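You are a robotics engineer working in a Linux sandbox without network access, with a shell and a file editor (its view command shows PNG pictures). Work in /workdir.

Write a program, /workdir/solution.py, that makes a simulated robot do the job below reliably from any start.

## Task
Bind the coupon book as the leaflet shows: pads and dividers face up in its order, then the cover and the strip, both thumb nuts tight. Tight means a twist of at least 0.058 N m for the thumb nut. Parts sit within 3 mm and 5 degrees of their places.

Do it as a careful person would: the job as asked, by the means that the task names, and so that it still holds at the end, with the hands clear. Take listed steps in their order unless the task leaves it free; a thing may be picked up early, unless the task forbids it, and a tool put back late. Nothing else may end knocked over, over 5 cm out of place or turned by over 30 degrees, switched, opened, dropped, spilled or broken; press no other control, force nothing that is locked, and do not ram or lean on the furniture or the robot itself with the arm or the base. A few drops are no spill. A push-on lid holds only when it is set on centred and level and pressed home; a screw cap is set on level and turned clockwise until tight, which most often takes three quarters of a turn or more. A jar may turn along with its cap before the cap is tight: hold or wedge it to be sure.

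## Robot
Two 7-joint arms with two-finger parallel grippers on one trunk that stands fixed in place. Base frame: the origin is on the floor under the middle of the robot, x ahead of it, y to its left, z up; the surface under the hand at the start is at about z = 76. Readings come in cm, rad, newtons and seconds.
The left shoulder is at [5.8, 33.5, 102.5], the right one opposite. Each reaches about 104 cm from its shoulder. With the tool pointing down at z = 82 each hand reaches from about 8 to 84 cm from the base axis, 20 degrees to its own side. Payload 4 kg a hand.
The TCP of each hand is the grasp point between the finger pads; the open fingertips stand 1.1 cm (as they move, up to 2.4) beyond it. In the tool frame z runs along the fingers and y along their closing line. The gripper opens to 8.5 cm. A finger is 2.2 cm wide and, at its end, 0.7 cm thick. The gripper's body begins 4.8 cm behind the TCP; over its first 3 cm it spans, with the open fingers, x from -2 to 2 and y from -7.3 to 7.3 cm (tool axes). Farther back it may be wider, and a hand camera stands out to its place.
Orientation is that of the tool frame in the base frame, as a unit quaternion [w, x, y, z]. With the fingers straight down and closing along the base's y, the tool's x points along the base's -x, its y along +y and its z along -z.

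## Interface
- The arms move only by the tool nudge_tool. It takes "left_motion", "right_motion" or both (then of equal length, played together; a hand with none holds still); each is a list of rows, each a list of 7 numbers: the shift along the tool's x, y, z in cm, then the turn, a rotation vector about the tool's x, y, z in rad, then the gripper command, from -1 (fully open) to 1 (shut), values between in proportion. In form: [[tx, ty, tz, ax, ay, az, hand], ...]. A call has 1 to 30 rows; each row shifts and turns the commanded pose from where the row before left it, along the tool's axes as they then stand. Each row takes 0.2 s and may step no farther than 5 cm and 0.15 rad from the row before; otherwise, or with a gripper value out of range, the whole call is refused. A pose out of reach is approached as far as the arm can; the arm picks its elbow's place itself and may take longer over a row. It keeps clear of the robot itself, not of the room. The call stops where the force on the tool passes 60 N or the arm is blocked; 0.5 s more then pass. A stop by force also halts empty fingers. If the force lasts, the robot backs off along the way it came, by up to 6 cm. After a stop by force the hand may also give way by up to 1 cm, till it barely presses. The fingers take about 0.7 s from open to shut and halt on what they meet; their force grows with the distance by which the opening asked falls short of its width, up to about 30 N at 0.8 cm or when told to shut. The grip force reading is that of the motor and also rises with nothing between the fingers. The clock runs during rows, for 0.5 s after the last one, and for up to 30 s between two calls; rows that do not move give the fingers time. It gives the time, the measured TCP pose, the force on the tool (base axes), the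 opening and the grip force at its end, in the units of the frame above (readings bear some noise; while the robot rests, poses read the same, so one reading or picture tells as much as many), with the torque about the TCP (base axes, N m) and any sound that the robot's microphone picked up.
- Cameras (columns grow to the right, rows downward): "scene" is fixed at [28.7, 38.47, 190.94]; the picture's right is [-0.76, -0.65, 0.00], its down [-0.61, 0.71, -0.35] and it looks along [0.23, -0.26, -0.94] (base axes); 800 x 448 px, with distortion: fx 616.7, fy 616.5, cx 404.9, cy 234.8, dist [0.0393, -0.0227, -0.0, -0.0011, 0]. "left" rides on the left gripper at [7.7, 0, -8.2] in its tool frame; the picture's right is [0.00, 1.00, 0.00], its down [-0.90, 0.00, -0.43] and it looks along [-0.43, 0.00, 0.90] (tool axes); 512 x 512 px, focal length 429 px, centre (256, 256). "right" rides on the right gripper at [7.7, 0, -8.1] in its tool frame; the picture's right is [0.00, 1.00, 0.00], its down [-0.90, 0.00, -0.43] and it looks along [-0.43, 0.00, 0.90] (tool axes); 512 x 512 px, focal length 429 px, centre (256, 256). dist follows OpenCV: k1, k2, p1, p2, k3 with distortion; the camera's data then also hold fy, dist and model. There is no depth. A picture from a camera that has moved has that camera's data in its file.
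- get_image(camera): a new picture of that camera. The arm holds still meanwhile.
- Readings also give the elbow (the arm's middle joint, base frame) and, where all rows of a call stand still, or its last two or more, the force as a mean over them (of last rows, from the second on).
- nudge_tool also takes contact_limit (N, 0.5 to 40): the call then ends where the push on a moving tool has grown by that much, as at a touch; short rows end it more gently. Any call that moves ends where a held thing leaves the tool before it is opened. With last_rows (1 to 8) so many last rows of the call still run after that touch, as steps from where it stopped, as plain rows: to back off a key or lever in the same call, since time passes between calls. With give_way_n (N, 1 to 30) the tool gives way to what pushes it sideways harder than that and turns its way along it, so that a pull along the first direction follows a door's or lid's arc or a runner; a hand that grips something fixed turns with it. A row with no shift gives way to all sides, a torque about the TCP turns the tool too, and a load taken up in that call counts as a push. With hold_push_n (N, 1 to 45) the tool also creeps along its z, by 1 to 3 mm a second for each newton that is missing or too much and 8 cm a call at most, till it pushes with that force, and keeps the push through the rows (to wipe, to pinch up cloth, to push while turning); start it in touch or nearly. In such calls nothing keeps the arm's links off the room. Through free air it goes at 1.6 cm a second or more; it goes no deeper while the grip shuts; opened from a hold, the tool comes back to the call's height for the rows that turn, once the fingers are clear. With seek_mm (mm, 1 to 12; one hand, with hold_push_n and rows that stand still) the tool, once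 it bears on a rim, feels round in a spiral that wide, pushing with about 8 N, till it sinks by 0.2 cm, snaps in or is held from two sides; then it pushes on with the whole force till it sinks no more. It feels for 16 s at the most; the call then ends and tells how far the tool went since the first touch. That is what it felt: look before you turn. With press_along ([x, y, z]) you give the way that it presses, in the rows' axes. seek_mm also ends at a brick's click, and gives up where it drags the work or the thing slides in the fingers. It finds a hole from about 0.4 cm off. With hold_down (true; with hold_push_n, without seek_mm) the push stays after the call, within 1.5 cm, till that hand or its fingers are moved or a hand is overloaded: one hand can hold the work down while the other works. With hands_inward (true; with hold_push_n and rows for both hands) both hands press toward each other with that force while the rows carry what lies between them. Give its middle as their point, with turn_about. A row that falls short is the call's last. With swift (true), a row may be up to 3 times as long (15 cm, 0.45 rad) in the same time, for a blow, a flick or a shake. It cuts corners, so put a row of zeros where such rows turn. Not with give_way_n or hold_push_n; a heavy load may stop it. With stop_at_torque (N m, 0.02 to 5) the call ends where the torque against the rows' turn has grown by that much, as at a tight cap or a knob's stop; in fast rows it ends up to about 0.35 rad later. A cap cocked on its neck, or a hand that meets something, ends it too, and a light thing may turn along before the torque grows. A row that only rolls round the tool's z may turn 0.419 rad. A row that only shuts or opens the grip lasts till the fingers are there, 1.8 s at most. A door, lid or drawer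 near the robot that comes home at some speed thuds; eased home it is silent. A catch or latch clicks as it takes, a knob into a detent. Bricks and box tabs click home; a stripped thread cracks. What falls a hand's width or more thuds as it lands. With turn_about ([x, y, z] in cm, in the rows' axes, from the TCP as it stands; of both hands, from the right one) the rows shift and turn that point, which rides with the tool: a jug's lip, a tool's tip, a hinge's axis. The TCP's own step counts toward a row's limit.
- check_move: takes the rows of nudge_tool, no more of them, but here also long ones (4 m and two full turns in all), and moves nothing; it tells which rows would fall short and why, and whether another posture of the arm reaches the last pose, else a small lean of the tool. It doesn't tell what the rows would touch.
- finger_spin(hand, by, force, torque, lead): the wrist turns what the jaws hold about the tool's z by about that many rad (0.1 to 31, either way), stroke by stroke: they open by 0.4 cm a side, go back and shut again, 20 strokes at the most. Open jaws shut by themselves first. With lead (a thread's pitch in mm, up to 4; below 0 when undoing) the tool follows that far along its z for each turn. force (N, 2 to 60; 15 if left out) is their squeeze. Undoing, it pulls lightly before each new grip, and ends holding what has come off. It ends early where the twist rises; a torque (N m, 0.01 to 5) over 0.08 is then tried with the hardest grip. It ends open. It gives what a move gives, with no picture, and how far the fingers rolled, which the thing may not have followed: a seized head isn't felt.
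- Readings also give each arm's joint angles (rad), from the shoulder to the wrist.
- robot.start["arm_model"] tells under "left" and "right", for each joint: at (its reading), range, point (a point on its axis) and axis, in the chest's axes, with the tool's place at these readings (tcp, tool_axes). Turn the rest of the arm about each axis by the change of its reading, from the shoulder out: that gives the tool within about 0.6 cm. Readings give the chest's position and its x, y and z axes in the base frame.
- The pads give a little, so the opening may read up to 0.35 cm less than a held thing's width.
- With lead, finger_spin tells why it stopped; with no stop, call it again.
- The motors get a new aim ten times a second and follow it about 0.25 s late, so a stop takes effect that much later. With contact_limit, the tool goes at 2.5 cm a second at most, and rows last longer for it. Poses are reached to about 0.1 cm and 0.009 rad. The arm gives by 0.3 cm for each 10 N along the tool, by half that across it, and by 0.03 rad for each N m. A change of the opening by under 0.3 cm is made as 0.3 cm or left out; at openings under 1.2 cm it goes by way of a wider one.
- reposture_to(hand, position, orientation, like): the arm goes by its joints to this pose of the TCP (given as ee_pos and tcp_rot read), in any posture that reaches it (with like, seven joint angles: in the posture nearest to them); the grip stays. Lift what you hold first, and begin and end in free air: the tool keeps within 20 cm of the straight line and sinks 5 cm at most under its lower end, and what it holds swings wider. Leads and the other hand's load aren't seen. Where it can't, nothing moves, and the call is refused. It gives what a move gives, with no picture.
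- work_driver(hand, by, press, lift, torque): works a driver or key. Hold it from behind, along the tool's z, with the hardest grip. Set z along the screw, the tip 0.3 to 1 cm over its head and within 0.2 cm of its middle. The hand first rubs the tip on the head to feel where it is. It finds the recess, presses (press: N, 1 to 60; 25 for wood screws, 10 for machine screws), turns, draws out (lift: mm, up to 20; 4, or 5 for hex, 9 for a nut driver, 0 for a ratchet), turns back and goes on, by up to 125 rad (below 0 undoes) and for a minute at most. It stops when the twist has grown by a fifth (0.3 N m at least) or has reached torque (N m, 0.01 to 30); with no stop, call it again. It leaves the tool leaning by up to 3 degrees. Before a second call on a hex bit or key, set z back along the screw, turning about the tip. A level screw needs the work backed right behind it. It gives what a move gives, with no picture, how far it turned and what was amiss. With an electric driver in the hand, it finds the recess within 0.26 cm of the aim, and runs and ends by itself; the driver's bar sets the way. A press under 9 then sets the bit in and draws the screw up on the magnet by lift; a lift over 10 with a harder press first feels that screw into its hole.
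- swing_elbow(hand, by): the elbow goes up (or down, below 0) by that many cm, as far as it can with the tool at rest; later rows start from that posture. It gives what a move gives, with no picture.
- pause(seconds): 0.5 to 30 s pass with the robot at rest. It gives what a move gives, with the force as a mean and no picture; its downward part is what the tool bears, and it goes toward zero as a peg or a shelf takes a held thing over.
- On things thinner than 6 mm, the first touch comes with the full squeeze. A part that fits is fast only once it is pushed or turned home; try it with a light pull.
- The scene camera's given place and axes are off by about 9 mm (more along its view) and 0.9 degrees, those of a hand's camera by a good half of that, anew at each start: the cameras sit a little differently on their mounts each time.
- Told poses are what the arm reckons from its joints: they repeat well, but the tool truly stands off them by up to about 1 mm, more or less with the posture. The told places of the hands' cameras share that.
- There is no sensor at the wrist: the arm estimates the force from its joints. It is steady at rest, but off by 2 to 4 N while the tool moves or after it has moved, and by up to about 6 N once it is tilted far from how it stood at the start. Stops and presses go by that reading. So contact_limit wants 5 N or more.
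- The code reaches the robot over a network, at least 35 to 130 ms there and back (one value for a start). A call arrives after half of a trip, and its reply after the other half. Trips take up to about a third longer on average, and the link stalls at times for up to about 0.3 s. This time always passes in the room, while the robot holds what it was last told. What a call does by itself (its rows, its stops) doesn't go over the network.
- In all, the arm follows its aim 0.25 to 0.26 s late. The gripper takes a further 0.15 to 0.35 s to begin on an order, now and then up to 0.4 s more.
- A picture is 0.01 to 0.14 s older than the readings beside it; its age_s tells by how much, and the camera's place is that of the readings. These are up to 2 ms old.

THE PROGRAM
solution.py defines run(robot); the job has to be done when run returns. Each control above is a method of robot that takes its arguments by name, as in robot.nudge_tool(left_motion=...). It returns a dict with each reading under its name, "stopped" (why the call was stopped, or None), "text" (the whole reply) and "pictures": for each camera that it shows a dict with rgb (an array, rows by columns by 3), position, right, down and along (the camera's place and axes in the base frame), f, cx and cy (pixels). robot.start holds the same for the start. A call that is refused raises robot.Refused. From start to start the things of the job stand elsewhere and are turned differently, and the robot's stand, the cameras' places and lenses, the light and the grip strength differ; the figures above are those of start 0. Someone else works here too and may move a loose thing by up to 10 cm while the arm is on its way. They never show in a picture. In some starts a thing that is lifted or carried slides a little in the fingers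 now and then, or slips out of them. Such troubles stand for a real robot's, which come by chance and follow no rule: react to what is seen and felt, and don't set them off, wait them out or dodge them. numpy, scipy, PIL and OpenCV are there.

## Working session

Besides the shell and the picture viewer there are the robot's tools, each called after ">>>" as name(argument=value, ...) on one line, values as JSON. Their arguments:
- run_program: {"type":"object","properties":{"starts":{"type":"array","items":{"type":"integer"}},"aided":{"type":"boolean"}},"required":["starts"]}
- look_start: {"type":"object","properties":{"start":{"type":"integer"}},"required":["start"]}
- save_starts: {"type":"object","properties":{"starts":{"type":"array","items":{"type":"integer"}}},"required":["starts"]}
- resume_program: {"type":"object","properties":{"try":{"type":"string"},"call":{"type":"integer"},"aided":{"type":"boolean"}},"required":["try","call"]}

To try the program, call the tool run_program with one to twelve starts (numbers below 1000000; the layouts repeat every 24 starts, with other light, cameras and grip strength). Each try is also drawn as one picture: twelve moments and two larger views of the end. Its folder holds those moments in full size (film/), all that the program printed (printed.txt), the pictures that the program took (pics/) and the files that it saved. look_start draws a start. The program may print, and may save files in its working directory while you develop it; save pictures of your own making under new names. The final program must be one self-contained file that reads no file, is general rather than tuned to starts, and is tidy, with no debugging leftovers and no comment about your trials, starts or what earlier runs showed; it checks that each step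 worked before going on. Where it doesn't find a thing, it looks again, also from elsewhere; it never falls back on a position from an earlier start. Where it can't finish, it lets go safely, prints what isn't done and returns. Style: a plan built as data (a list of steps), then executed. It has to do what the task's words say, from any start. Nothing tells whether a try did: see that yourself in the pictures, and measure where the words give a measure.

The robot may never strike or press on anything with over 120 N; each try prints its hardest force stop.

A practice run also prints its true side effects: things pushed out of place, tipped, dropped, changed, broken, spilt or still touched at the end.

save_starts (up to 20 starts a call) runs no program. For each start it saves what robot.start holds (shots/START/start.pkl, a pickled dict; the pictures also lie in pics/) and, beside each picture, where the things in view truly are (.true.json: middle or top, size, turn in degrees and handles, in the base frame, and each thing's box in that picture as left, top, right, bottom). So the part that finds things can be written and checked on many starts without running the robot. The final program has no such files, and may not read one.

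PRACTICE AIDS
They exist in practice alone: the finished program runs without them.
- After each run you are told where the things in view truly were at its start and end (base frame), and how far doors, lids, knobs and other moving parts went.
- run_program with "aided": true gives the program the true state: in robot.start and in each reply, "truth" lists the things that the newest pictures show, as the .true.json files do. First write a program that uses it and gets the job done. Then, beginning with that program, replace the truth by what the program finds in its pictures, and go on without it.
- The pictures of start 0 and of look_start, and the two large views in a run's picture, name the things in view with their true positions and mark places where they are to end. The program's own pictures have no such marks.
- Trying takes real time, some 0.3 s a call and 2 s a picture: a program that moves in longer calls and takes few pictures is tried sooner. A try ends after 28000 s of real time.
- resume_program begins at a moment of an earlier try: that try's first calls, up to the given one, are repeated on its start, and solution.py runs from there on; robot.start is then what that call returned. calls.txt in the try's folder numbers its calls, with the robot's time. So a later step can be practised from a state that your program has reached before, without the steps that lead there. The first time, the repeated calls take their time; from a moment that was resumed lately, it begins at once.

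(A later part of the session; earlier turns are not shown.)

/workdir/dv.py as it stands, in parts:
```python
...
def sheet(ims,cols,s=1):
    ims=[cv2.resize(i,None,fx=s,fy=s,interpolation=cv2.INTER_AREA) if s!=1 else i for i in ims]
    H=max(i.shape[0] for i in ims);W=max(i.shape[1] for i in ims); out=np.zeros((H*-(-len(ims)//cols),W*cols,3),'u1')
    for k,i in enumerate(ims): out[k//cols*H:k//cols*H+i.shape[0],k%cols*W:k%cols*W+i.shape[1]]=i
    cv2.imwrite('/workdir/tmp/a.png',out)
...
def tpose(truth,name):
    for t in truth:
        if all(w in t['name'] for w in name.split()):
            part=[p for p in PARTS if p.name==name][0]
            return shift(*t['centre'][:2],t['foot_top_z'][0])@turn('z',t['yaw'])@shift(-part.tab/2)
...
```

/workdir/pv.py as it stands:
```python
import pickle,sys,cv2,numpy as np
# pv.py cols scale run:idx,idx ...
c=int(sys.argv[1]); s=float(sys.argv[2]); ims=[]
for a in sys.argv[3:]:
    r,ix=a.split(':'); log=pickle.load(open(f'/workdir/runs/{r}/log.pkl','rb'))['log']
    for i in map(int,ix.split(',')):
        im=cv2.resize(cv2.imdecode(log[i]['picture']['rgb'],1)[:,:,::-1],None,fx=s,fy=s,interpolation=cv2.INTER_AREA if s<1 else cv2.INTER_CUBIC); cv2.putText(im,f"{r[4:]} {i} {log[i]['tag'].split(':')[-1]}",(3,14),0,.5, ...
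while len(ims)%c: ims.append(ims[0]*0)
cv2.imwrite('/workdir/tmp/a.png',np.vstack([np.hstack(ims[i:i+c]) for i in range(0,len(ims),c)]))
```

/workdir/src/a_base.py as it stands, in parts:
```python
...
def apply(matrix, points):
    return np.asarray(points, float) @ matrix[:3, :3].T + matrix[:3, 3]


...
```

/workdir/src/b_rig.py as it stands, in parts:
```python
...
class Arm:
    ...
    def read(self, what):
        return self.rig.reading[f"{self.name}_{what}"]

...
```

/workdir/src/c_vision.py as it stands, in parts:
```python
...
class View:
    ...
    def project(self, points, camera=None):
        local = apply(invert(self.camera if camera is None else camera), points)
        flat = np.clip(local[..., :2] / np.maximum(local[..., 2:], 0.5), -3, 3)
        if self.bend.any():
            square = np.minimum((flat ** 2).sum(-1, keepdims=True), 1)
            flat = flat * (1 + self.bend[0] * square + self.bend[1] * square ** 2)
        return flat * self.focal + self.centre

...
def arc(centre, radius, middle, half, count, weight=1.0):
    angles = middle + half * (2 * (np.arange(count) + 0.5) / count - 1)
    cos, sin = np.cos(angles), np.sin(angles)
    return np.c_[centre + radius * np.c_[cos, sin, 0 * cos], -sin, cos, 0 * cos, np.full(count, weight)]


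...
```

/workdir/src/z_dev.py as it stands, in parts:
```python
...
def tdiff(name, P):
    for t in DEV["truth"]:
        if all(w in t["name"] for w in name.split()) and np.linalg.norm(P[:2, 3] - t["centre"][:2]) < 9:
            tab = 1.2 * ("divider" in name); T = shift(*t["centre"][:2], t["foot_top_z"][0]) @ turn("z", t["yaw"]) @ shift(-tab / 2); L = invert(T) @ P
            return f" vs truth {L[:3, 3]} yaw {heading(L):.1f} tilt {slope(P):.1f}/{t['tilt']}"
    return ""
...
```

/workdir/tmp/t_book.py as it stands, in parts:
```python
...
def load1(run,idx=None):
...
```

```bash
cd /workdir; for s in 1 3 5 7 10 11 13 18; do echo "S$s"; awk '/== tightening the left/,0' runs/027_start$s/dev.txt | grep -E "twists|pressed|fell short|book |call " | sed 's/support/s/; s/vs truth/T/; s/tilt.*//; s/np.float64//g' | cut -c1-130; done
```

```text
S1
   book True s 0.77 sight 0.93 moved [ 0.07 -0.09] 0.25  T [ 0.09  0.01 -0.06] yaw 0.1 
   twists mean 0.118 sd 0.096 0.2 [69.11, 2.52, 89.79] [2.6, 1.9, -0.1] real 3622
   pressed right [58.77, -2.37, 82.37] [-1.7, -0.7, 17.6]
   book True s 0.62 sight 0.97 moved [-0.1  0. ] 0.00  T [-0.01  0.01 -0.06] yaw 0.1 
Traceback (most recent call last):
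Traceback (most recent call last):
S3
   book True s 0.62 sight 0.88 moved [-0.08 -0.06] -0.59  T [-0.26 -0.06 -0.15] yaw -0.3 
   twists mean -0.033 sd 0.069 0.1 [68.34, 2.84, 89.58] [0.7, 1.6, -2.3] real 2025
   pressed right [57.65, -1.5, 82.4] [-1.1, 1.3, 17.3]
   book True s 0.76 sight 0.96 moved [ 0.02 -0.11] 1.06  T [-0.24 -0.17 -0.15] yaw 0.7 
   twists mean 0.123 sd 0.092 36.3 [68.4, 2.92, 83.61] [0.2, 2.0, 18.6] real 5099
   fell short right ((1.3822445514452257), (1.7069671607639731)) [ 1.5  1.9  1.7  2.3 -2.8  1.4  2.8]
   book True s 0.83 sight 0.79 moved [-1.2   0.15] -0.72  T [-1.44 -0.06 -0.14] yaw 1.0 
   twists mean -0.033 sd 0.100 0.0 [62.47, -2.5, 89.7] [3.3, -1.3, -0.4] real 5396
   fell short left ((0.7032320627852346), (0.9407886686173591)) [-0.2  1.5 -0.9  0.5 -0.2  1.5  0.3]
   pressed left [68.29, 8.6, 82.05] [-0.5, 1.3, 17.7]
   book False s 0.43 sight 0.96 moved [0. 0.] 0.00  T [-1.37 -0.12 -0.14] yaw 1.0 
While tightening the right thumb nut: the book is not where it was.
   fell short left ((1.228372907548847), (0.8397704865487823)) [-0.2  1.5 -0.9  0.6 -0.2  1.5  0.3]
   book True s 0.78 sight 1.00 moved [1.22 0.06] -0.58  T [-0.15 -0.04  0.03] yaw 0.4 
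   book False s 0.22 sight 0.95 moved [0. 0.] 0.00  T [-0.15 -0.04  0.03] yaw 0.4 
While tightening the right thumb nut: the book is not where it was.
   book True s 0.78 sight 1.00 moved [-0.01  0.  ] 0.04  T [-0.16 -0.04  0.04] yaw 0.5 
   book False s 0.38 sight 0.96 moved [0. 0.] 0.00  T [-0.16 -0.04  0.04] yaw 0.5 
While tightening the right thumb nut: the book is not where it was.
   book True s 0.85 sight 1.00 moved [-0.01 -0.02] -0.10  T [-0.17 -0.06  0.02] yaw 0.4 
   book True s 0.78 sight 0.96 moved [0.29 0.05] 0.20  T [ 0.12 -0.01  0.01] yaw 0.6 
   twists mean -0.144 sd 0.101 0.0 [62.49, -2.72, 89.67] [1.8, 0.4, -0.9] real 5804
   pressed left [67.32, 7.5, 82.39] [-1.2, 0.3, 18.7]
   book True s 0.71 sight 0.92 moved [-0.11  0.01] -0.83  T [0.02 0.   0.  ] yaw -0.3 
Traceback (most recent call last):
Traceback (most recent call last):
S5
   book True s 0.62 sight 0.84 moved [ 0.07 -0.01] -0.22  T [ 0.1  -0.14 -0.17] yaw -1.1 
   twists mean 0.032 sd 0.060 0.0 [71.5, 13.41, 89.5] [2.6, -1.0, 0.6] real 2100
   pressed right [60.96, 8.8, 82.42] [-1.6, -1.7, 17.6]
   book True s 0.61 sight 0.97 moved [-0.11 -0.01] 1.12  T [-0.01 -0.14 -0.19] yaw -0.0 
   twists mean 0.128 sd 0.072 29.5 [71.74, 13.75, 83.77] [-1.3, -1.9, 18.3] real 5315
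   fell short right ((1.4980987951400344), (1.31115742788217)) [ 1.5  1.8  1.6  2.  -2.7  1.1  2.7]
   book True s 0.67 sight 0.97 moved [0.06 0.1 ] -1.33  T [-0.   -0.25 -0.17] yaw 0.7 
   twists mean 0.060 sd 0.073 0.1 [65.86, 7.91, 89.46] [2.0, -2.0, 1.3] real 5600
   pressed right [68.19, 17.1, 82.45] [2.8, 0.0, 17.8]
   book True s 0.66 sight 0.68 moved [-0.15  0.06] 0.28  T [-0.01 -0.19 -0.17] yaw 0.9 
Traceback (most recent call last):
Traceback (most recent call last):
S7
   book True s 0.63 sight 0.88 moved [-0.07 -0.06] 0.16  T [-0.14 -0.1  -0.05] yaw 0.3 
   twists mean 0.023 sd 0.051 0.1 [68.57, 2.6, 89.74] [-0.4, 1.5, -1.6] real 1680
   pressed right [57.98, -2.1, 82.42] [-4.4, -1.0, 18.9]
   book True s 0.68 sight 0.97 moved [-0.06  0.07] 0.28  T [-0.14 -0.1  -0.05] yaw 0.6 
   twists mean 0.139 sd 0.067 28.7 [68.72, 2.69, 83.73] [-1.0, 0.8, 18.2] real 5110
   fell short right ((1.4634206503941354), (1.4076208066474885)) [ 0.   1.1 -0.7  2.2 -0.2 -1.2  2.3]
   book True s 0.77 sight 0.83 moved [-0.97  0.26] -1.20  T [-0.97  0.14 -0.05] yaw 0.4 
   twists mean -0.044 sd 0.048 0.0 [62.91, -2.95, 89.8] [4.3, 0.9, -1.0] real 5377
   fell short left ((0.7816781778195793), (1.1744275472432189)) [-0.2  1.6 -1.   0.5 -0.1  1.5  0.3]
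   pressed left [68.48, 8.15, 82.05] [2.1, 3.9, 18.4]
   book False s 0.42 sight 0.96 moved [0. 0.] 0.00  T [-1.04  0.07 -0.05] yaw 0.4 
While tightening the right thumb nut: the book is not where it was.
   fell short left ((1.5561812233798489), (1.4347105775722087)) [-0.2  1.5 -1.   0.6 -0.1  1.5  0.2]
   book True s 0.84 sight 1.00 moved [ 1.   -0.12] 0.25  T [-0.11  0.02  0.01] yaw -0.4 
   book True s 0.69 sight 1.00 moved [0.08 0.13] 0.05  T [-0.02  0.16  0.01] yaw -0.3 
   twists mean -0.030 sd 0.060 0.1 [62.79, -2.98, 89.72] [3.3, 0.8, -0.7] real 5650
   pressed left [67.68, 7.36, 82.35] [0.5, 2.4, 17.7]
   book True s 0.72 sight 0.97 moved [-0.04 -0.  ] -1.03  T [-0.07  0.15 -0.  ] yaw -0.3 
Traceback (most recent call last):
Traceback (most recent call last):
S10
   book True s 0.75 sight 0.81 moved [-0.   -0.05] -0.02  T [-0.01 -0.04  0.  ] yaw -0.1 
   twists mean 0.063 sd 0.074 0.1 [68.27, -4.28, 89.71] [0.2, 0.2, 1.4] real 1641
   pressed left [57.58, -8.21, 82.44] [-4.8, 2.3, 18.1]
   book True s 0.64 sight 0.97 moved [-0.07  0.01] -0.63  T [-0.08 -0.02  0.  ] yaw -0.8 
   twists mean 0.133 sd 0.071 22.2 [68.29, -4.15, 83.83] [-0.6, 1.0, 17.7] real 4611
   fell short left ((1.1727744881263547), (1.2498453104735157)) [ 1.5  1.1  0.8  1.8  1.7  0.4 -1.3]
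   book True s 0.76 sight 0.92 moved [0.03 0.24] 0.38  T [0.02 0.01 0.01] yaw 0.6 
   twists mean 0.082 sd 0.075 0.1 [62.44, -9.78, 89.79] [-0.6, 2.2, 1.4] real 4859
   pressed left [67.35, 0.47, 82.39] [-2.2, 5.5, 17.5]
   book True s 0.70 sight 0.96 moved [-0.09  0.03] -0.70  T [-0.14 -0.03  0.01] yaw -0.1 
Traceback (most recent call last):
Traceback (most recent call last):
S11
   book True s 0.73 sight 0.91 moved [-0.04 -0.1 ] -0.95  T [-0.05 -0.13 -0.09] yaw -0.4 
   twists mean -0.060 sd 0.053 0.0 [70.86, 6.55, 89.78] [-1.1, 1.6, -2.3] real 1603
   pressed right [61.5, 1.4, 82.37] [-3.1, -1.9, 18.0]
   book True s 0.68 sight 0.99 moved [-0.05  0.08] 1.10  T [-0.02  0.02 -0.09] yaw 0.7 
   twists mean 0.062 sd 0.114 31.2 [72.01, 6.28, 83.72] [-1.3, 0.3, 18.9] real 5099
   fell short right ((1.4591093173576823), (1.488938565848081)) [ 1.4  1.8  1.6  2.1 -2.8  1.3  2.8]
   book True s 0.72 sight 0.98 moved [ 0.13 -0.04] -0.94  T [ 0.04 -0.09 -0.07] yaw 0.8 
   twists mean 0.011 sd 0.063 0.1 [66.35, 0.55, 89.65] [0.1, 0.7, -0.4] real 5371
   pressed left [70.19, 11.11, 82.38] [-3.2, 2.4, 17.9]
   book True s 0.70 sight 0.95 moved [-0.13  0.05] -0.92  T [-0.01 -0.11 -0.06] yaw -0.2 
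Traceback (most recent call last):
Traceback (most recent call last):
S13
   book True s 0.66 sight 0.96 moved [-0.01  0.04] -0.05  T [-0.06 -0.02 -0.14] yaw 0.1 
   twists mean -0.126 sd 0.086 0.1 [46.37, 39.97, 89.59] [4.8, -1.0, 0.6] real 1820
   pressed right [42.96, 29.13, 82.33] [2.3, -5.6, 17.8]
   book True s 0.65 sight 0.98 moved [-0.11  0.03] -0.35  T [-0.07  0.01 -0.13] yaw -0.2 
   twists mean -0.044 sd 0.065 24.1 [46.68, 40.12, 83.64] [3.9, -2.3, 18.5] real 4636
   fell short right ((1.900263139673022), (1.6446768408233954)) [ 1.   1.   0.2  1.8 -2.5  0.9  1.2]
   book True s 0.65 sight 0.93 moved [ 0.17 -0.16] -1.21  T [-0.09 -0.25 -0.12] yaw -0.4 
   twists mean -0.082 sd 0.104 0.0 [46.71, 31.95, 89.6] [2.7, 0.0, -0.1] real 4914
   pressed right [41.43, 39.85, 82.43] [3.2, -0.8, 6.5]
   book True s 0.74 sight 0.86 moved [-0.05  0.17] 0.74  T [-0.14 -0.08 -0.12] yaw 0.3 
Traceback (most recent call last):
Traceback (most recent call last):
S18
   book True s 0.64 sight 0.92 moved [ 0.04 -0.02] 0.05  T [ 0.05 -0.06 -0.06] yaw 0.1 
   twists mean -0.111 sd 0.099 0.1 [51.54, 39.97, 89.73] [1.3, -1.3, -3.0] real 1932
   pressed right [47.4, 29.4, 82.38] [-3.0, -8.8, 18.3]
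   book True s 0.70 sight 0.96 moved [-0.17  0.06] 0.19  T [-0.02 -0.1  -0.06] yaw 0.3 
   twists mean -0.031 sd 0.078 23.3 [51.85, 40.28, 83.72] [-0.8, -5.3, 19.3] real 5018
   fell short right ((1.9351485731074918), (1.7191258378691856)) [ 0.9  1.   0.2  1.7 -2.4  0.8  1.1]
   book False s 0.23 sight 0.96 moved [0. 0.] 0.00  T [-0.31 -0.31 -0.06] yaw 1.3 
While tightening the right thumb nut: the book is not where it was.
   book True s 0.79 sight 1.00 moved [0.29 0.29] -1.22  T [-0.02 -0.01  0.01] yaw 0.1 
   book True s 0.65 sight 0.95 moved [ 0.07 -0.07] 0.10  T [-0.05 -0.18  0.01] yaw 0.2 
   twists mean -0.069 sd 0.108 0.0 [51.6, 31.73, 89.72] [0.2, -1.3, -0.2] real 5446
   pressed right [46.91, 40.04, 82.41] [-3.9, -6.7, 18.0]
   book True s 0.74 sight 0.87 moved [-0.15  0.17] -0.26  T [-0.1  -0.11  0.  ] yaw -0.1 
Traceback (most recent call last):
Traceback (most recent call last):
```

```bash
cd /workdir; f(){ sed -n "/== laying the $2/,/== laying the $3/p" runs/027_start$1/dev.txt | grep -v "glances\|book True\|book False\|change\|in hand" | sed 's/np.float64//g; s/array//g; s/ q \[.*\] t/ t/' | cut -c1-170; }; f 5 brown yellow; echo; f 1 front binding; echo; f 1 orange white
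```

```text
== laying the brown divider on the posts t 183.4
   grasp left x0.0 s180 t0 r5 o0.69
   [pic 27 pick t189.2]
   spot ('0.96 sight 1.00', ([-0.03,  0.09, -0.09]), 'discord 0.06', ' vs truth [ 0.07 -0.12 -0.1 ] yaw -0.1 tilt 0.4/0')
While laying the brown divider on the posts: the fingers missed the brown divider.
   recognise brown divider True (([ 46.68, -16.35,  77.52]), ' vs truth [0.01 0.09 0.12] yaw -0.2 tilt 0.5/0')
   grasp left x-4.5 s179 t24 r6 o0.81
   [pic 30 pick t234.5]
   spot ('0.92 sight 1.00', ([ 0.03, -0.2 , -0.16]), 'discord 0.10', ' vs truth [ 0.04 -0.11 -0.04] yaw -0.1 tilt 0.6/0')
While laying the brown divider on the posts: the fingers missed the brown divider.
   recognise brown divider True (([ 46.62, -16.68,  77.51]), ' vs truth [-0.01  0.08  0.11] yaw -0.2 tilt 0.5/0')
   grasp left x4.6 s-179 t-45 r2 o0.77
   [pic 33 pick t280.0]
   spot ('0.95 sight 1.00', ([ 0.09, -0.04,  0.06]), 'discord 0.11', ' vs truth [0.08 0.04 0.17] yaw -0.4 tilt 0.6/0')
   grip 4.50 5.51 31.4 [-2.5, 1.0, 1.8]
   [pic 34 sight t289.9]
While laying the brown divider on the posts: the brown divider can't be made out in the fingers.
   recognise brown divider True (([ 46.73, -16.57,  77.54]), ' vs truth [-0.02  0.07  0.14] yaw -0.4 tilt 0.3/0')
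   cannot follow left [ 26.42  52.75 109.43] -> [ 36.78 -22.68  84.75] wind 45 108 spare 6.1 [-1.9  0.7 -2.1  1.7  0.7  1.8 -1.8]
   cannot follow left [ 26.42  52.75 109.43] -> [ 36.78 -22.68  84.75] wind 45 108 spare 6.1 [-1.9  0.7 -2.1  1.7  0.7  1.8 -1.8]
   cannot follow left [ 26.42  52.75 109.43] -> [ 36.78 -22.68  84.75] wind 45 108 spare 6.1 [-1.9  0.7 -2.1  1.7  0.7  1.8 -1.8]
   cannot follow left [ 26.42  52.75 109.43] -> [ 36.78 -22.68  84.75] wind 45 108 spare 6.1 [-1.9  0.7 -2.1  1.7  0.7  1.8 -1.8]
   call reposture_to left 0 [ 26.46  52.73 109.48] F [1.9, 1.0, 0.0] w 6.41 0.1 t 339.5 None []
   cannot follow left [ 26.46  52.73 109.48] -> [ 36.78 -22.68  84.75] wind 45 108 spare 6.1 [-1.1 -0.1 -0.3  1.8 -0.   1.4 -0.8]
   cannot follow left [ 26.46  52.73 109.48] -> [ 36.78 -22.68  84.75] wind 45 108 spare 6.1 [-1.1 -0.1 -0.3  1.8 -0.   1.4 -0.8]
   cannot follow left [ 26.46  52.73 109.48] -> [ 36.78 -22.68  84.75] wind 45 108 spare 6.1 [-1.1 -0.1 -0.3  1.8 -0.   1.4 -0.8]
   cannot follow left [ 26.46  52.73 109.48] -> [ 36.78 -22.68  84.75] wind 45 108 spare 6.1 [-1.1 -0.1 -0.3  1.8 -0.   1.4 -0.8]
   cannot follow left [ 26.46  52.73 109.48] -> [ 36.65 -22.33  84.69] wind 45 110 spare 7.6 [-1.1 -0.1 -0.3  1.8 -0.   1.4 -0.8]
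   cannot follow left [ 26.46  52.73 109.48] -> [ 36.65 -22.33  84.69] wind 45 110 spare 7.6 [-1.1 -0.1 -0.3  1.8 -0.   1.4 -0.8]
   cannot follow left [ 26.46  52.73 109.48] -> [ 36.65 -22.33  84.69] wind 45 110 spare 7.6 [-1.1 -0.1 -0.3  1.8 -0.   1.4 -0.8]
   cannot follow left [ 26.46  52.73 109.48] -> [ 36.65 -22.33  84.69] wind 45 110 spare 7.6 [-1.1 -0.1 -0.3  1.8 -0.   1.4 -0.8]
   call reposture_to left 0 [ 26.5   52.74 109.53] F [2.5, 0.9, 0.2] w 6.41 0.0 t 341.8 None []
   cannot follow left [ 26.5   52.74 109.53] -> [ 36.65 -22.33  84.69] wind 45 110 spare 7.6 [-1.1 -0.1 -0.3  1.8 -0.   1.4 -0.8]
   cannot follow left [ 26.5   52.74 109.53] -> [ 36.65 -22.33  84.69] wind 45 110 spare 7.6 [-1.1 -0.1 -0.3  1.8 -0.   1.4 -0.8]
   cannot follow left [ 26.5   52.74 109.53] -> [ 36.65 -22.33  84.69] wind 45 110 spare 7.6 [-1.1 -0.1 -0.3  1.8 -0.   1.4 -0.8]
   cannot follow left [ 26.5   52.74 109.53] -> [ 36.65 -22.33  84.69] wind 45 110 spare 7.6 [-1.1 -0.1 -0.3  1.8 -0.   1.4 -0.8]
   cannot follow left [ 26.5   52.74 109.53] -> [ 36.42 -22.15  84.79] wind 45 111 spare 8.5 [-1.1 -0.1 -0.3  1.8 -0.   1.4 -0.8]
   cannot follow left [ 26.5   52.74 109.53] -> [ 36.42 -22.15  84.79] wind 45 111 spare 8.5 [-1.1 -0.1 -0.3  1.8 -0.   1.4 -0.8]
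   cannot follow left [ 26.5   52.74 109.53] -> [ 36.42 -22.15  84.79] wind 45 111 spare 8.5 [-1.1 -0.1 -0.3  1.8 -0.   1.4 -0.8]
   cannot follow left [ 26.5   52.74 109.53] -> [ 36.42 -22.15  84.79] wind 45 111 spare 8.5 [-1.1 -0.1 -0.3  1.8 -0.   1.4 -0.8]
   call reposture_to left 0 [ 26.51  52.74 109.53] F [2.7, 0.7, 1.4] w 6.41 0.1 t 344.1 None []
   cannot follow left [ 26.51  52.74 109.53] -> [ 36.42 -22.15  84.79] wind 45 111 spare 8.5 [-1.1 -0.1 -0.3  1.8 -0.   1.4 -0.8]
   cannot follow left [ 26.51  52.74 109.53] -> [ 36.42 -22.15  84.79] wind 45 111 spare 8.5 [-1.1 -0.1 -0.3  1.8 -0.   1.4 -0.8]
   cannot follow left [ 26.51  52.74 109.53] -> [ 36.42 -22.15  84.79] wind 45 111 spare 8.5 [-1.1 -0.1 -0.3  1.8 -0.   1.4 -0.8]
   cannot follow left [ 26.51  52.74 109.53] -> [ 36.42 -22.15  84.79] wind 45 111 spare 8.5 [-1.1 -0.1 -0.3  1.8 -0.   1.4 -0.8]
   grasp left x4.5 s-178 t-35 r4 o0.82
   [pic 37 pick t351.4]
   spot ('0.95 sight 1.00', ([ 0.07, -0.19, -0.17]), 'discord 0.11', ' vs truth [ 0.05 -0.12 -0.03] yaw -0.7 tilt 0.3/0')
   grip 4.50 5.39 34.8 [-3.1, 0.2, 1.4]
   [pic 38 sight t361.7]
   [pic 39 sight t367.1]
   [pic 40 inspect t371.6]
   seated True [ 0.04 -0.02  0.02] [-0.06 -0.54  0.07] support 0.92 sight 1.00  vs truth [ 0.08 -0.16  0.02] yaw -0.1 tilt 0.5/0
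   real 583 s
== laying the yellow pad on the posts t 371.6

== laying the front cover on the posts t 484.8
   grasp left x0.0 s180 t0 r0 o0.30
   [pic 68 pick t487.8]
   spot ('0.98 sight 1.00', ([-0.03,  0.02, -0.01]), 'discord 0.04', ' vs truth [ 0.01  0.02 -0.01] yaw -0.1 tilt 0.5/0')
   grip 4.70 5.6 17.2 [0.0, -1.9, -0.6]
   call nudge_tool left 7 [59.5   1.98 85.25] F [-0.6, -1.3, -0.1] w 4.51 0.0 t 496.1 stopped in row 7 (left hand): the held thing left the tool; the commanded pose is no
While laying the front cover on the posts: the front cover has left the fingers.
   recognise front cover True (([57.69,  2.45, 76.83]), ' vs truth [0.05 0.03 0.23] yaw 0.4 tilt 4.9/3')
   grasp left x5.0 s180 t-45 r0 o0.09
   [pic 71 pick t519.2]
   spot ('0.97 sight 1.00', ([-0.06, -0.04, -0.05]), 'discord 0.06', ' vs truth [-0.01 -0.01  0.18] yaw 0.1 tilt 4.9/3')
While laying the front cover on the posts: the fingers missed the front cover.
   recognise front cover True (([57.79,  2.45, 76.68]), ' vs truth [0.05 0.03 0.08] yaw 0.6 tilt 2.5/0')
   grasp left x5.0 s180 t-45 r0 o0.10
   [pic 74 pick t545.7]
   spot ('0.95 sight 1.00', ([-0.04,  0.  , -0.04]), 'discord 0.06', ' vs truth [0.   0.03 0.03] yaw 0.2 tilt 2.4/0')
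While laying the front cover on the posts: the fingers missed the front cover.
   recognise front cover True (([58.15,  2.37, 76.69]), ' vs truth [-0.01  0.05  0.09] yaw -0.1 tilt 2.5/0')
   pressed left [57.34, 3.02, 79.44] [-3.5, -2.1, 5.8]
   pressed left [56.68, 5.67, 79.43] [0.6, -3.6, 5.3]
   recognise front cover True (([57.58,  4.69, 76.63]), ' vs truth [ 0.03 -0.01  0.03] yaw 0.2 tilt 2.1/0')
   grasp left x4.8 s180 t-35 r0 o0.09
   [pic 79 pick t600.8]
   spot ('0.87 sight 1.00', ([ 0.01, -0.02, -0.02]), 'discord 0.05', ' vs truth [ 0.03 -0.03  0.  ] yaw -0.1 tilt 2.2/0')
While laying the front cover on the posts: the fingers missed the front cover.
   recognise front cover True (([57.95,  4.52, 76.7 ]), ' vs truth [-0.05  0.03  0.1 ] yaw -0.3 tilt 2.3/0')
   grasp left x4.7 s180 t-35 r0 o0.14
   [pic 82 pick t632.4]
   spot ('0.92 sight 1.00', ([ 0.02, -0.04, -0.02]), 'discord 0.05', ' vs truth [-0.03 -0.01  0.08] yaw -0.8 tilt 2.2/0')
While laying the front cover on the posts: the fingers missed the front cover.
   recognise front cover True (([58.33,  4.33, 76.68]), ' vs truth [-0.04  0.01  0.08] yaw 0.2 tilt 2.3/0')
   pressed left [57.54, 5.0, 79.44] [-1.2, 0.2, 5.6]
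   pressed left [57.26, 6.2, 79.44] [1.6, -4.2, 5.7]
   recognise front cover True (([58.1 ,  5.38, 76.66]), ' vs truth [0.02 0.01 0.06] yaw 0.3 tilt 2.1/0')
   grasp left x5.0 s180 t-45 r0 o0.12
   [pic 87 pick t692.5]
   spot ('0.94 sight 1.00', ([-0.  , -0.03, -0.04]), 'discord 0.04', ' vs truth [ 0.02 -0.02  0.02] yaw -0.1 tilt 2.1/0')
   grip 4.70 5.6 21.8 [-0.7, -0.8, 3.4]
   [pic 88 sight t701.8]
   [pic 89 sight t707.4]
   [pic 90 inspect t711.0]
   seated True [-0.14  0.03 -0.3 ] [0.15 2.07 0.07] support 1.00 sight 1.00  vs truth [-0.14 -0.02 -0.24] yaw -0.1 tilt 2.1/0
   real 1272 s
== laying the binding strip on the posts t 711.0

== laying the orange pad on the posts t 284.6
   grasp left x0.0 s180 t0 r0 o0.30
   [pic 42 pick t287.3]
   spot ('1.00 sight 1.00', ([-0.01,  0.04, -0.01]), 'discord 0.04', ' vs truth [ 0.03 -0.   -0.01] yaw 0.1 tilt 0.2/0')
   grip 4.50 5.41 21.6 [-1.4, -1.6, -0.5]
   call nudge_tool left 8 [60.    3.43 85.06] F [0.6, -0.3, 1.1] w 4.32 0.1 t 295.7 stopped in row 8 (left hand): the held thing left the tool; the commanded pose is now 
While laying the orange pad on the posts: the orange pad has left the fingers.
   recognise orange pad True (([61.89,  6.47, 76.62]), ' vs truth [0.03 0.02 0.02] yaw -0.1 tilt 0.9/0')
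   pressed left [61.22, 7.16, 79.73] [-2.7, -0.2, 5.5]
   pressed left [61.32, 9.94, 79.72] [-1.2, -2.5, 6.0]
   recognise orange pad True (([62.03,  9.18, 76.61]), ' vs truth [-0.    0.03  0.01] yaw -0.2 tilt 0.8/0')
   grasp left x0.0 s180 t0 r0 o0.00
   [pic 47 pick t344.7]
   spot ('1.00 sight 1.00', ([ 0.01, -0.  , -0.  ]), 'discord 0.02', ' vs truth [0.   0.03 0.01] yaw -0.3 tilt 0.7/0')
   grip 4.50 5.41 21.4 [0.1, -1.9, 0.8]
   call nudge_tool left 10 [60.27  7.08 88.83] F [1.0, -0.8, -0.8] w 3.6 0.1 t 352.7 stopped in row 6 (left hand): the held thing left the tool; the commanded pose is now
While laying the orange pad on the posts: the orange pad has left the fingers.
   recognise orange pad True (([61.57,  9.68, 76.71]), ' vs truth [ 0.03 -0.    0.11] yaw 0.2 tilt 6.0/0')
   grasp left x0.1 s180 t-24 r0 o0.00
   [pic 50 pick t371.1]
   spot ('0.89 sight 1.00', ([-0.01,  0.02, -0.1 ]), 'discord 0.02', ' vs truth [0.02 0.03 0.01] yaw 0.3 tilt 5.9/0')
While laying the orange pad on the posts: the fingers missed the orange pad.
   recognise orange pad True (([61.99,  9.36, 76.69]), ' vs truth [0.03 0.02 0.09] yaw -0.3 tilt 1.1/0')
   grasp left x0.0 s180 t0 r0 o0.00
   [pic 53 pick t393.1]
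   spot ('0.99 sight 1.00', ([-0.01, -0.02, -0.05]), 'discord 0.02', ' vs truth [0.02 0.   0.04] yaw -0.3 tilt 0.9/0')
   grip 4.50 5.41 21.8 [-0.5, 0.4, -0.4]
   call nudge_tool left 10 [59.21  2.52 88.64] F [0.7, -0.8, -0.6] w 4.32 0.0 t 401.3 stopped in row 8 (left hand): the held thing left the tool; the commanded pose is no
While laying the orange pad on the posts: the orange pad has left the fingers.
   recognise orange pad True (([60.04,  3.92, 77.87]), ' vs truth [-0.04  0.15  1.27] yaw -0.3 tilt 28.1/28')
   grasp left x0.2 s180 t-24 r0 o0.00
   [pic 56 pick t420.3]
   spot ('1.00 sight 1.00', ([-0.03, -0.01,  0.06]), 'discord 0.02', ' vs truth [-0.06  0.11  1.32] yaw -0.4 tilt 28.1/28')
   grip 4.50 5.41 21.5 [-0.2, 1.3, 1.2]
   [pic 57 sight t429.1]
   [pic 58 sight t435.5]
   [pic 59 inspect t440.7]
   seated True [0.02 0.09 0.01] [-0.25  0.23 -0.22] support 1.00 sight 1.00  vs truth [ 0.07 -0.02  0.06] yaw 0.3 tilt 0.3/0
   real 604 s
== laying the white divider on the posts t 440.7
```

```bash
cd /workdir; f(){ sed -n "/== laying the $2/,/== laying the $3/p" runs/027_start$1/dev.txt | grep -v "glances\|book True\|book False\|change\|cannot follow\|grip 4" | sed 's/np.float64//g; s/array//g; s/ q \[.*\] t/ t/; s/While laying the .* on the posts//; s/stopped in row.*hand)//' | cut -c1-150; }; f 8 green brown | head -30; echo; f 8 yellow red;  echo; f 22 teal green; f 1 yellow red; sed -n '/== setting on the left/,/== setting on the right/p' runs/027_start1/dev.txt | grep -v "glances\|book True" | cut -c1-170
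```

```text
== laying the green pad on the posts t 152.9
   grasp left x4.4 s-180 t-12 r3 o0.62
   [pic 23 pick t161.4]
   spot ('1.00 sight 0.77', ([-0.03, -0.08,  0.02]), 'discord 0.01', ' vs truth [-0.03 -0.01  0.02] yaw 0.0 tilt 0.0/0')
   [pic 24 sight t172.7]
   in hand support 0.99 sight 0.53
: the book is not where it was.
   recognise back cover True (([44.59, 40.95, 76.59]), ' vs truth [ 0.05 -0.01 -0.01] yaw 0.2 tilt 0.0/0')
   recognise green pad True (([48.74, 75.5 , 77.46]), ' vs truth [0.   0.04 0.06] yaw -0.2 tilt 1.0/0')
   grasp left x4.5 s180 t0 r3 o0.54
   [pic 29 pick t221.0]
   spot ('1.00 sight 0.72', ([-0.01, -0.  , -0.03]), 'discord 0.02', ' vs truth [-0.01  0.04  0.03] yaw 0.0 tilt 0.9/0')
   [pic 30 sight t232.8]
   in hand support 1.00 sight 0.51
: the book is not where it was.
   recognise back cover True (([44.56, 40.98, 76.59]), ' vs truth [ 0.02 -0.04 -0.01] yaw 0.2 tilt 0.0/0')
   recognise green pad True (([48.65, 75.52, 77.45]), ' vs truth [-0.02  0.05  0.05] yaw -0.0 tilt 1.7/0')
   grasp left x4.5 s180 t0 r0 o0.30
   [pic 35 pick t274.2]
   spot ('1.00 sight 0.73', ([-0.01,  0.01,  0.03]), 'discord 0.01', ' vs truth [-0.03  0.05  0.08] yaw 0.2 tilt 1.4/0')
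   call nudge_tool left 2 [48.63 71.   81.1 ] F [0.5, -1.3, -1.7] w 4.52 0.1 t 280.1 : the held thing left the tool; the commanded pose is now the  []
: the green pad has left the fingers.
   recognise green pad True (([48.63, 75.5 , 77.4 ]), ' vs truth [ 0.    0.03 -0.  ] yaw 0.1 tilt 1.4/0')
   grasp left x4.5 s180 t0 r0 o0.30
   [pic 38 pick t303.6]
   spot ('1.00 sight 0.72', ([-0.02, -0.01,  0.02]), 'discord 0.02', ' vs truth [-0.02  0.01  0.01] yaw 0.3 tilt 1.3/0')
   [pic 39 sight t313.9]
   in hand support 0.99 sight 0.50
: the book is not where it was.
   recognise back cover True (([44.57, 40.95, 76.59]), ' vs truth [ 0.05 -0.03 -0.01] yaw 0.2 tilt 0.0/0')

== laying the yellow pad on the posts t 516.0
   grasp left x0.0 s0 t0 r0 o0.30
   [pic 64 pick t520.1]
   spot ('0.99 sight 1.00', ([-0.05, -0.01, -0.02]), 'discord 0.05', ' vs truth [-0.01  0.03 -0.01] yaw 0.0 tilt 0.4/0')
   call nudge_tool left 13 [40.7  43.52 85.14] F [0.3, 1.1, -1.4] w 4.28 0.1 t 530.7 : the held thing left the tool; the commanded pose is now the []
: the yellow pad has left the fingers.
   recognise yellow pad True (([39.67, 43.54, 77.49]), ' vs truth [-0.04  0.17  0.89] yaw 0.0 tilt 20.7/20')
   grasp left x2.4 s180 t24 r-0 o0.00
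   [pic 67 pick t558.2]
   spot ('1.00 sight 1.00', ([0.  , 0.01, 0.05]), 'discord 0.20', ' vs truth [-0.04  0.16  0.95] yaw 0.0 tilt 20.6/20')
   [pic 68 sight t566.9]
   in hand support 0.99 sight 0.70
: the book is not where it was.
   recognise back cover True (([44.56, 40.99, 76.6 ]), ' vs truth [ 0.01 -0.04  0.  ] yaw 0.6 tilt 0.0/0')
   recognise yellow pad True (([39.66, 43.52, 77.57]), ' vs truth [-0.01  0.16  0.97] yaw 0.1 tilt 20.9/20')
   grasp left x-0.1 s180 t24 r-0 o0.00
   [pic 73 pick t604.9]
   spot ('1.00 sight 1.00', ([-0.04, -0.  ,  0.  ]), 'discord 0.17', ' vs truth [-0.05  0.16  0.98] yaw 0.2 tilt 20.7/20')
   [pic 74 sight t613.6]
   in hand support 1.00 sight 0.88
   [pic 75 sight t621.1]
   in hand support 0.84 sight 0.88
   [pic 76 sight t628.0]
   in hand support 0.86 sight 0.88
   [pic 77 sight t635.2]
   in hand support 0.91 sight 0.88
   [pic 78 sight t642.3]
   in hand support 0.22 sight 0.87
   [pic 79 sight t650.3]
   in hand support 0.27 sight 0.87
   [pic 80 sight t657.7]
   in hand support 0.98 sight 0.89
.
   recognise yellow pad True (([39.7 , 43.63, 77.53]), ' vs truth [-0.03  0.1   0.93] yaw -0.3 tilt 20.8/20')
   grasp left x-0.1 s180 t24 r-0 o0.00
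   [pic 83 pick t689.6]
   spot ('1.00 sight 1.00', ([-0.05, -0.01,  0.03]), 'discord 0.18', ' vs truth [-0.08  0.08  0.95] yaw -0.2 tilt 20.6/20')
   [pic 84 sight t698.0]
   in hand support 0.98 sight 0.88
   [pic 85 sight t705.2]
   in hand support 0.98 sight 0.88
   [pic 86 sight t712.3]
   in hand support 0.80 sight 0.88
   [pic 87 sight t719.2]
   in hand support 0.93 sight 0.88
   [pic 88 sight t724.7]
   in hand support 0.82 sight 0.88
   [pic 89 inspect t729.7]
   seated True [-0.07 -0.14  0.03] [-0.12  0.41  0.14] support 0.97 sight 1.00  vs truth [-0.05  0.08 -0.01] yaw -0.1 tilt 0.4/0
   real 801 s
== laying the red divider on the posts t 729.7

== laying the teal divider on the posts t 129.1
   grasp left x0.0 s180 t0 r0 o0.30
   [pic 19 pick t131.4]
   spot ('0.97 sight 1.00', ([-0.  , -0.02, -0.08]), 'discord 0.03', ' vs truth [ 0.03 -0.02 -0.1 ] yaw 0.1 tilt 0.1/0')
   [pic 20 sight t138.8]
   in hand support 0.96 sight 0.86
   [pic 21 sight t144.2]
   in hand support 0.92 sight 0.86
   call nudge_tool left 9 [49.47 35.93 81.71] F [0.0, 0.9, -1.0] w 4.45 0.1 t 145.3 : the held thing left the tool; the commanded pose is now the  []
: the teal divider has left the fingers.
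   recognise teal divider True (([49.46, 35.98, 77.43]), ' vs truth [ 0.02 -0.04 -0.07] yaw 0.3 tilt 1.3/0')
   seated True [-0.01  0.03 -0.04] [ 1.23 -0.23 -0.13] support 0.88 sight 1.00  vs truth [ 0.02 -0.04 -0.07] yaw 0.3 tilt 1.3/0
   real 73 s
== laying the green pad on the posts t 154.6
== laying the yellow pad on the posts t 197.5
   grasp left x0.0 s180 t0 r0 o0.30
   [pic 31 pick t201.6]
   spot ('0.99 sight 1.00', ([ 0.02,  0.  , -0.04]), 'discord 0.11', ' vs truth [ 0.11  0.02 -0.03] yaw 0.0 tilt 0.3/0')
   call nudge_tool left 11 [47.26 -9.5  83.05] F [0.6, -0.2, 1.6] w 4.48 0.0 t 209.6 : the held thing left the tool; the commanded pose is now the  []
: the yellow pad has left the fingers.
   recognise yellow pad True (([ 44.07, -12.75,  77.38]), ' vs truth [-0.02  0.09  0.78] yaw -0.2 tilt 7.8/5')
   grasp right x0.0 s180 t0 r0 o0.30
   [pic 34 pick t237.9]
   spot ('0.90 sight 1.00', ([-0.02,  0.  , -0.04]), 'discord 0.08', ' vs truth [-0.04  0.09  0.75] yaw 0.0 tilt 7.4/5')
   [pic 35 sight t245.7]
   in hand support 1.00 sight 0.83
   [pic 36 sight t251.3]
   in hand support 0.98 sight 0.84
   [pic 37 inspect t255.9]
   seated True [-0.12  0.04  0.02] [0.53 0.48 0.02] support 1.00 sight 1.00  vs truth [-0.07  0.09  0.  ] yaw 0.1 tilt 0.7/0
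   real 165 s
== laying the red divider on the posts t 255.9
== setting on the left thumb nut t 735.7
   grasp left x-0.1 s0 t15 r0 o0.00
   [pic 95 pick_nut t741.1]
   grip 0.70 1.57 19.2 [-0.2, 0.1, 2.5]
   call nudge_tool left 7 [67.84 -2.79 83.71] F [0.6, -1.2, -0.5] w 0.64 0.1 q [ 0.8  1.   0.7  1.  -0.8  1.1  0.7] t 747.1 stopped in row 5 (left hand): the held thing l
While setting on the left thumb nut: the thumb nut has left the fingers.
   let go at [68.25 -3.19 80.85]
   grasp left x0.0 s0 t0 r0 o0.00
   [pic 96 pick_nut t753.8]
   grip 0.70 1.6 17.4 [-0.2, -0.9, 1.9]
   [pic 97 cap t762.0]
   in hand support 0.94 sight 0.72
      change [-0.05 -0.01  0.03] [ 0.    1.64 -0.  ]  vs truth [-0.03 -0.03 -0.02] yaw -87.5 tilt 1.5/0
   let go at [68.93  2.65 81.35]
   [pic 98 set_nut t770.1]
   nut on post 4.955497619198184 support 0.95 sight 1.00 [([69.0, 2.6, 82.2], -16.0, 0), ([68.3, -3.2, 77.2], 56.0, 0), ([64.9, 1.0, 79.3], -134.0, 0)]
   real 179 s
== setting on the right thumb nut t 770.1
```

```bash
cd /workdir; sed -n '/pic 73 /,/pic 78 /p;/pic 83 /,/pic 89 /p' runs/027_start8/dev.txt | sed 's/np.float64//g; s/array//g; s/ q \[.*\] t/ t/;  s/stopped in row//; s/(left hand).*//' | cut -c1-150; python pv.py 4 0.75 027_start8:73,74,78,88
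```

```text
   [pic 73 pick t604.9]
   spot ('1.00 sight 1.00', ([-0.04, -0.  ,  0.  ]), 'discord 0.17', ' vs truth [-0.05  0.16  0.98] yaw 0.2 tilt 20.7/20')
   grip 4.50 5.4 34.8 [-0.3, -1.8, 2.4]
   [pic 74 sight t613.6]
   in hand support 1.00 sight 0.88
      change [ 0.13 -0.   -0.09] [-0.81 -0.41 -0.21]  vs truth [ 0.07  0.04 -0.03] yaw -0.1 tilt 0.6/0
   book True support 0.84 sight 0.43 moved [0.09 0.14] -1.16  vs truth [0.12 0.13 0.  ] yaw -1.2 tilt 0.0/0
   call nudge_tool left 12 [44.69 41.91 84.51] F [-0.3, -1.2, 0.0] w 5.4 35.4 t 618.8  10 
   [pic 75 sight t621.1]
   in hand support 0.84 sight 0.88
      change [ 0.46  0.   -0.02] [0.22 0.48 0.09]  vs truth [ 0.57  0.02 -0.03] yaw 0.0 tilt 0.5/1
   book True support 0.82 sight 0.49 moved [0.   0.01] 0.12  vs truth [ 0.13  0.14 -0.  ] yaw -1.1 tilt 0.0/0
   call nudge_tool left 11 [44.71 42.45 84.56] F [-0.9, 0.4, 1.8] w 5.4 35.9 t 625.8  7 
   [pic 76 sight t628.0]
   in hand support 0.86 sight 0.88
      change [-0.01 -0.   -0.  ] [ 0.03 -0.02  0.01]  vs truth [ 0.54  0.07 -0.09] yaw -0.1 tilt 0.2/0
   book True support 0.86 sight 0.54 moved [-0. -0.] 0.13  vs truth [ 0.12  0.14 -0.01] yaw -1.0 tilt 0.0/0
   call nudge_tool left 11 [44.85 42.48 84.53] F [1.0, 0.0, -0.4] w 5.4 35.6 t 632.9  8 
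   [pic 77 sight t635.2]
   in hand support 0.91 sight 0.88
      change [0.01 0.   0.01] [-0.11 -0.13  0.  ]  vs truth [ 0.55  0.05 -0.01] yaw -0.1 tilt 0.2/0
   book True support 0.84 sight 0.52 moved [-0.01 -0.  ] -0.09  vs truth [ 0.12  0.14 -0.01] yaw -1.0 tilt 0.0/0
   call nudge_tool left 11 [44.64 42.45 84.57] F [-1.7, -1.0, 1.2] w 5.4 35.4 t 640.1  8 
   [pic 78 sight t642.3]
   [pic 83 pick t689.6]
   spot ('1.00 sight 1.00', ([-0.05, -0.01,  0.03]), 'discord 0.18', ' vs truth [-0.08  0.08  0.95] yaw -0.2 tilt 20.6/20')
   grip 4.50 5.4 35.1 [1.9, -0.2, 2.9]
   [pic 84 sight t698.0]
   in hand support 0.98 sight 0.88
      change [ 0.11  0.01 -0.07] [-0.9  -0.25 -0.18]  vs truth [ 0.09  0.05 -0.  ] yaw 0.4 tilt 1.2/1
   book True support 0.87 sight 0.42 moved [0.12 0.13] -1.10  vs truth [ 0.13  0.19 -0.03] yaw -1.3 tilt 0.0/0
   call nudge_tool left 11 [44.77 41.87 84.49] F [-0.7, -1.5, 1.6] w 5.4 35.9 t 702.8  8 
   [pic 85 sight t705.2]
   in hand support 0.98 sight 0.88
      change [-0.    0.01 -0.  ] [0.12 0.29 0.15]  vs truth [ 0.06  0.01 -0.03] yaw -0.3 tilt 0.4/1
   book True support 0.84 sight 0.46 moved [-0.02 -0.01] 0.11  vs truth [ 0.11  0.18 -0.03] yaw -1.2 tilt 0.0/0
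   call nudge_tool left 12 [44.81 41.89 84.5 ] F [0.3, 1.1, 0.3] w 5.4 35.6 t 710.1  8 
   [pic 86 sight t712.3]
   in hand support 0.80 sight 0.88
      change [ 0.01 -0.01  0.02] [-0.44 -0.14 -0.26]  vs truth [0.07 0.05 0.02] yaw -0.4 tilt 0.6/0
   book True support 0.85 sight 0.45 moved [-0.02  0.05] -0.03  vs truth [ 0.1   0.13 -0.04] yaw -1.2 tilt 0.0/0
   call nudge_tool left 11 [44.9  41.91 84.5 ] F [0.2, -0.6, 1.7] w 5.4 35.9 t 717.0  7 
   [pic 87 sight t719.2]
   in hand support 0.93 sight 0.88
      change [-0.01 -0.01 -0.01] [ 0.1  -0.29 -0.04]  vs truth [ 0.09 -0.   -0.03] yaw 0.0 tilt 0.1/0
   book True support 0.87 sight 0.47 moved [ 0.03 -0.02] -0.03  vs truth [ 0.13  0.11 -0.04] yaw -1.3 tilt 0.0/0
   [pic 88 sight t724.7]
   in hand support 0.82 sight 0.88
      change [-0.    0.01 -0.01] [0.02 0.07 0.13]  vs truth [ 0.1   0.03 -0.04] yaw 0.0 tilt 0.1/0
   [pic 89 inspect t729.7]
```

View /workdir/tmp/a.png

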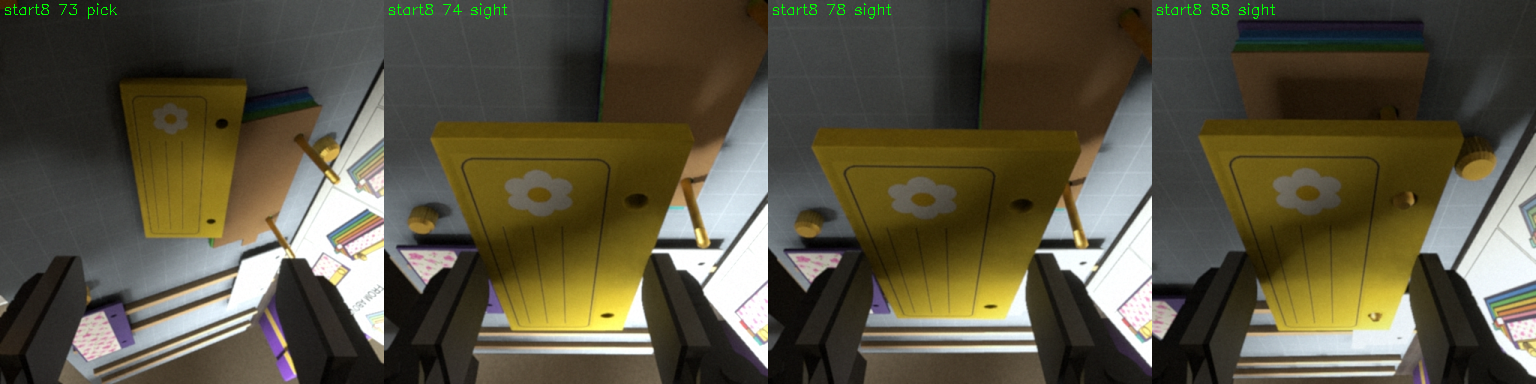

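```bash
cd /workdir; for s in 1 3 5 7 8 10 11 13 18 20 22; do echo -n "S$s: "; awk '/^== laying/{if(n)printf "%d/%d ",c,k; n=1;c=0;k=0} /^== setting on the left/{printf "%d/%d",c,k; exit} /pic.*sight/{c++} /force on the tool changed/{k++}' runs/027_start$s/dev.txt; echo; done
cat > tmp/t3.py <<'E'
exec(open('/workdir/tmp/t_book.py').read().split("if __name__")[0])
ims=[]
for run,i in (('027_start8',74),('027_start22',25),('027_start10',17),('027_start10',30),('027_start13',29),('027_start7',40)):
    d,rig,get=load1(run); v,desk,S=get(i); T=tpose(v.truth,'back cover'); raw=cv2.imdecode(d['log'][i]['picture']['rgb'],1)[:,:,::-1]
    for side in(-1,1):
        p=v.project(apply(T,(4*side,1.8,5.2)))
        if 20<p.min() and p.max()<492:
            M=np.float32([[5,0,128-5*p[0]],[0,5,128-5*p[1]]]); im=cv2.warpAffine(raw,M,(256,256),flags=cv2.INTER_CUBIC)
            for q in v.project(apply(T,arc(np.array([4*side,1.8,5.4]),.225,0,np.pi,12)[:,:3])): cv2.circle(im,tuple((M@[*q,1]).round().astype(int).tolist()),1,(0,255,0),-1)
            ims.append(im)
sheet(ims,5)
E
python tmp/t3.py
```

```text
S1: 2/0 2/0 2/0 2/0 2/0 2/0 2/0 2/0 2/0 2/0 2/0
S3: 2/0 5/3 2/0 3/0 2/0 2/0 2/0 2/0 2/0 2/0 2/0
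S5: 2/0 2/0 2/0 3/0 2/0 2/0 2/0 2/0 2/0 2/0 2/0
S7: 2/0 2/0 2/0 2/0 2/0 2/0 2/0 2/0 2/0 2/0 2/0
S8: 2/0 2/0 7/0 2/0 13/10 2/0 2/0 6/4 
S10: 2/0 2/0 2/0 2/0 2/0 2/0 2/0 2/0 2/0 2/0 2/0
S11: 2/0 2/0 2/0 2/0 2/0 2/0 2/0 2/0 2/0 2/0 2/0
S13: 2/0 2/0 2/0 2/0 2/0 2/0 2/0 2/0 2/0 2/0 2/0
S18: 2/0 2/0 3/0 2/0 2/0 2/0 2/0 2/0 2/0 2/0 2/0
S20: 2/0 2/0 2/0 2/0 2/0 2/0 2/0 2/0 2/0 2/0 2/0
S22: 2/0 2/0 
```

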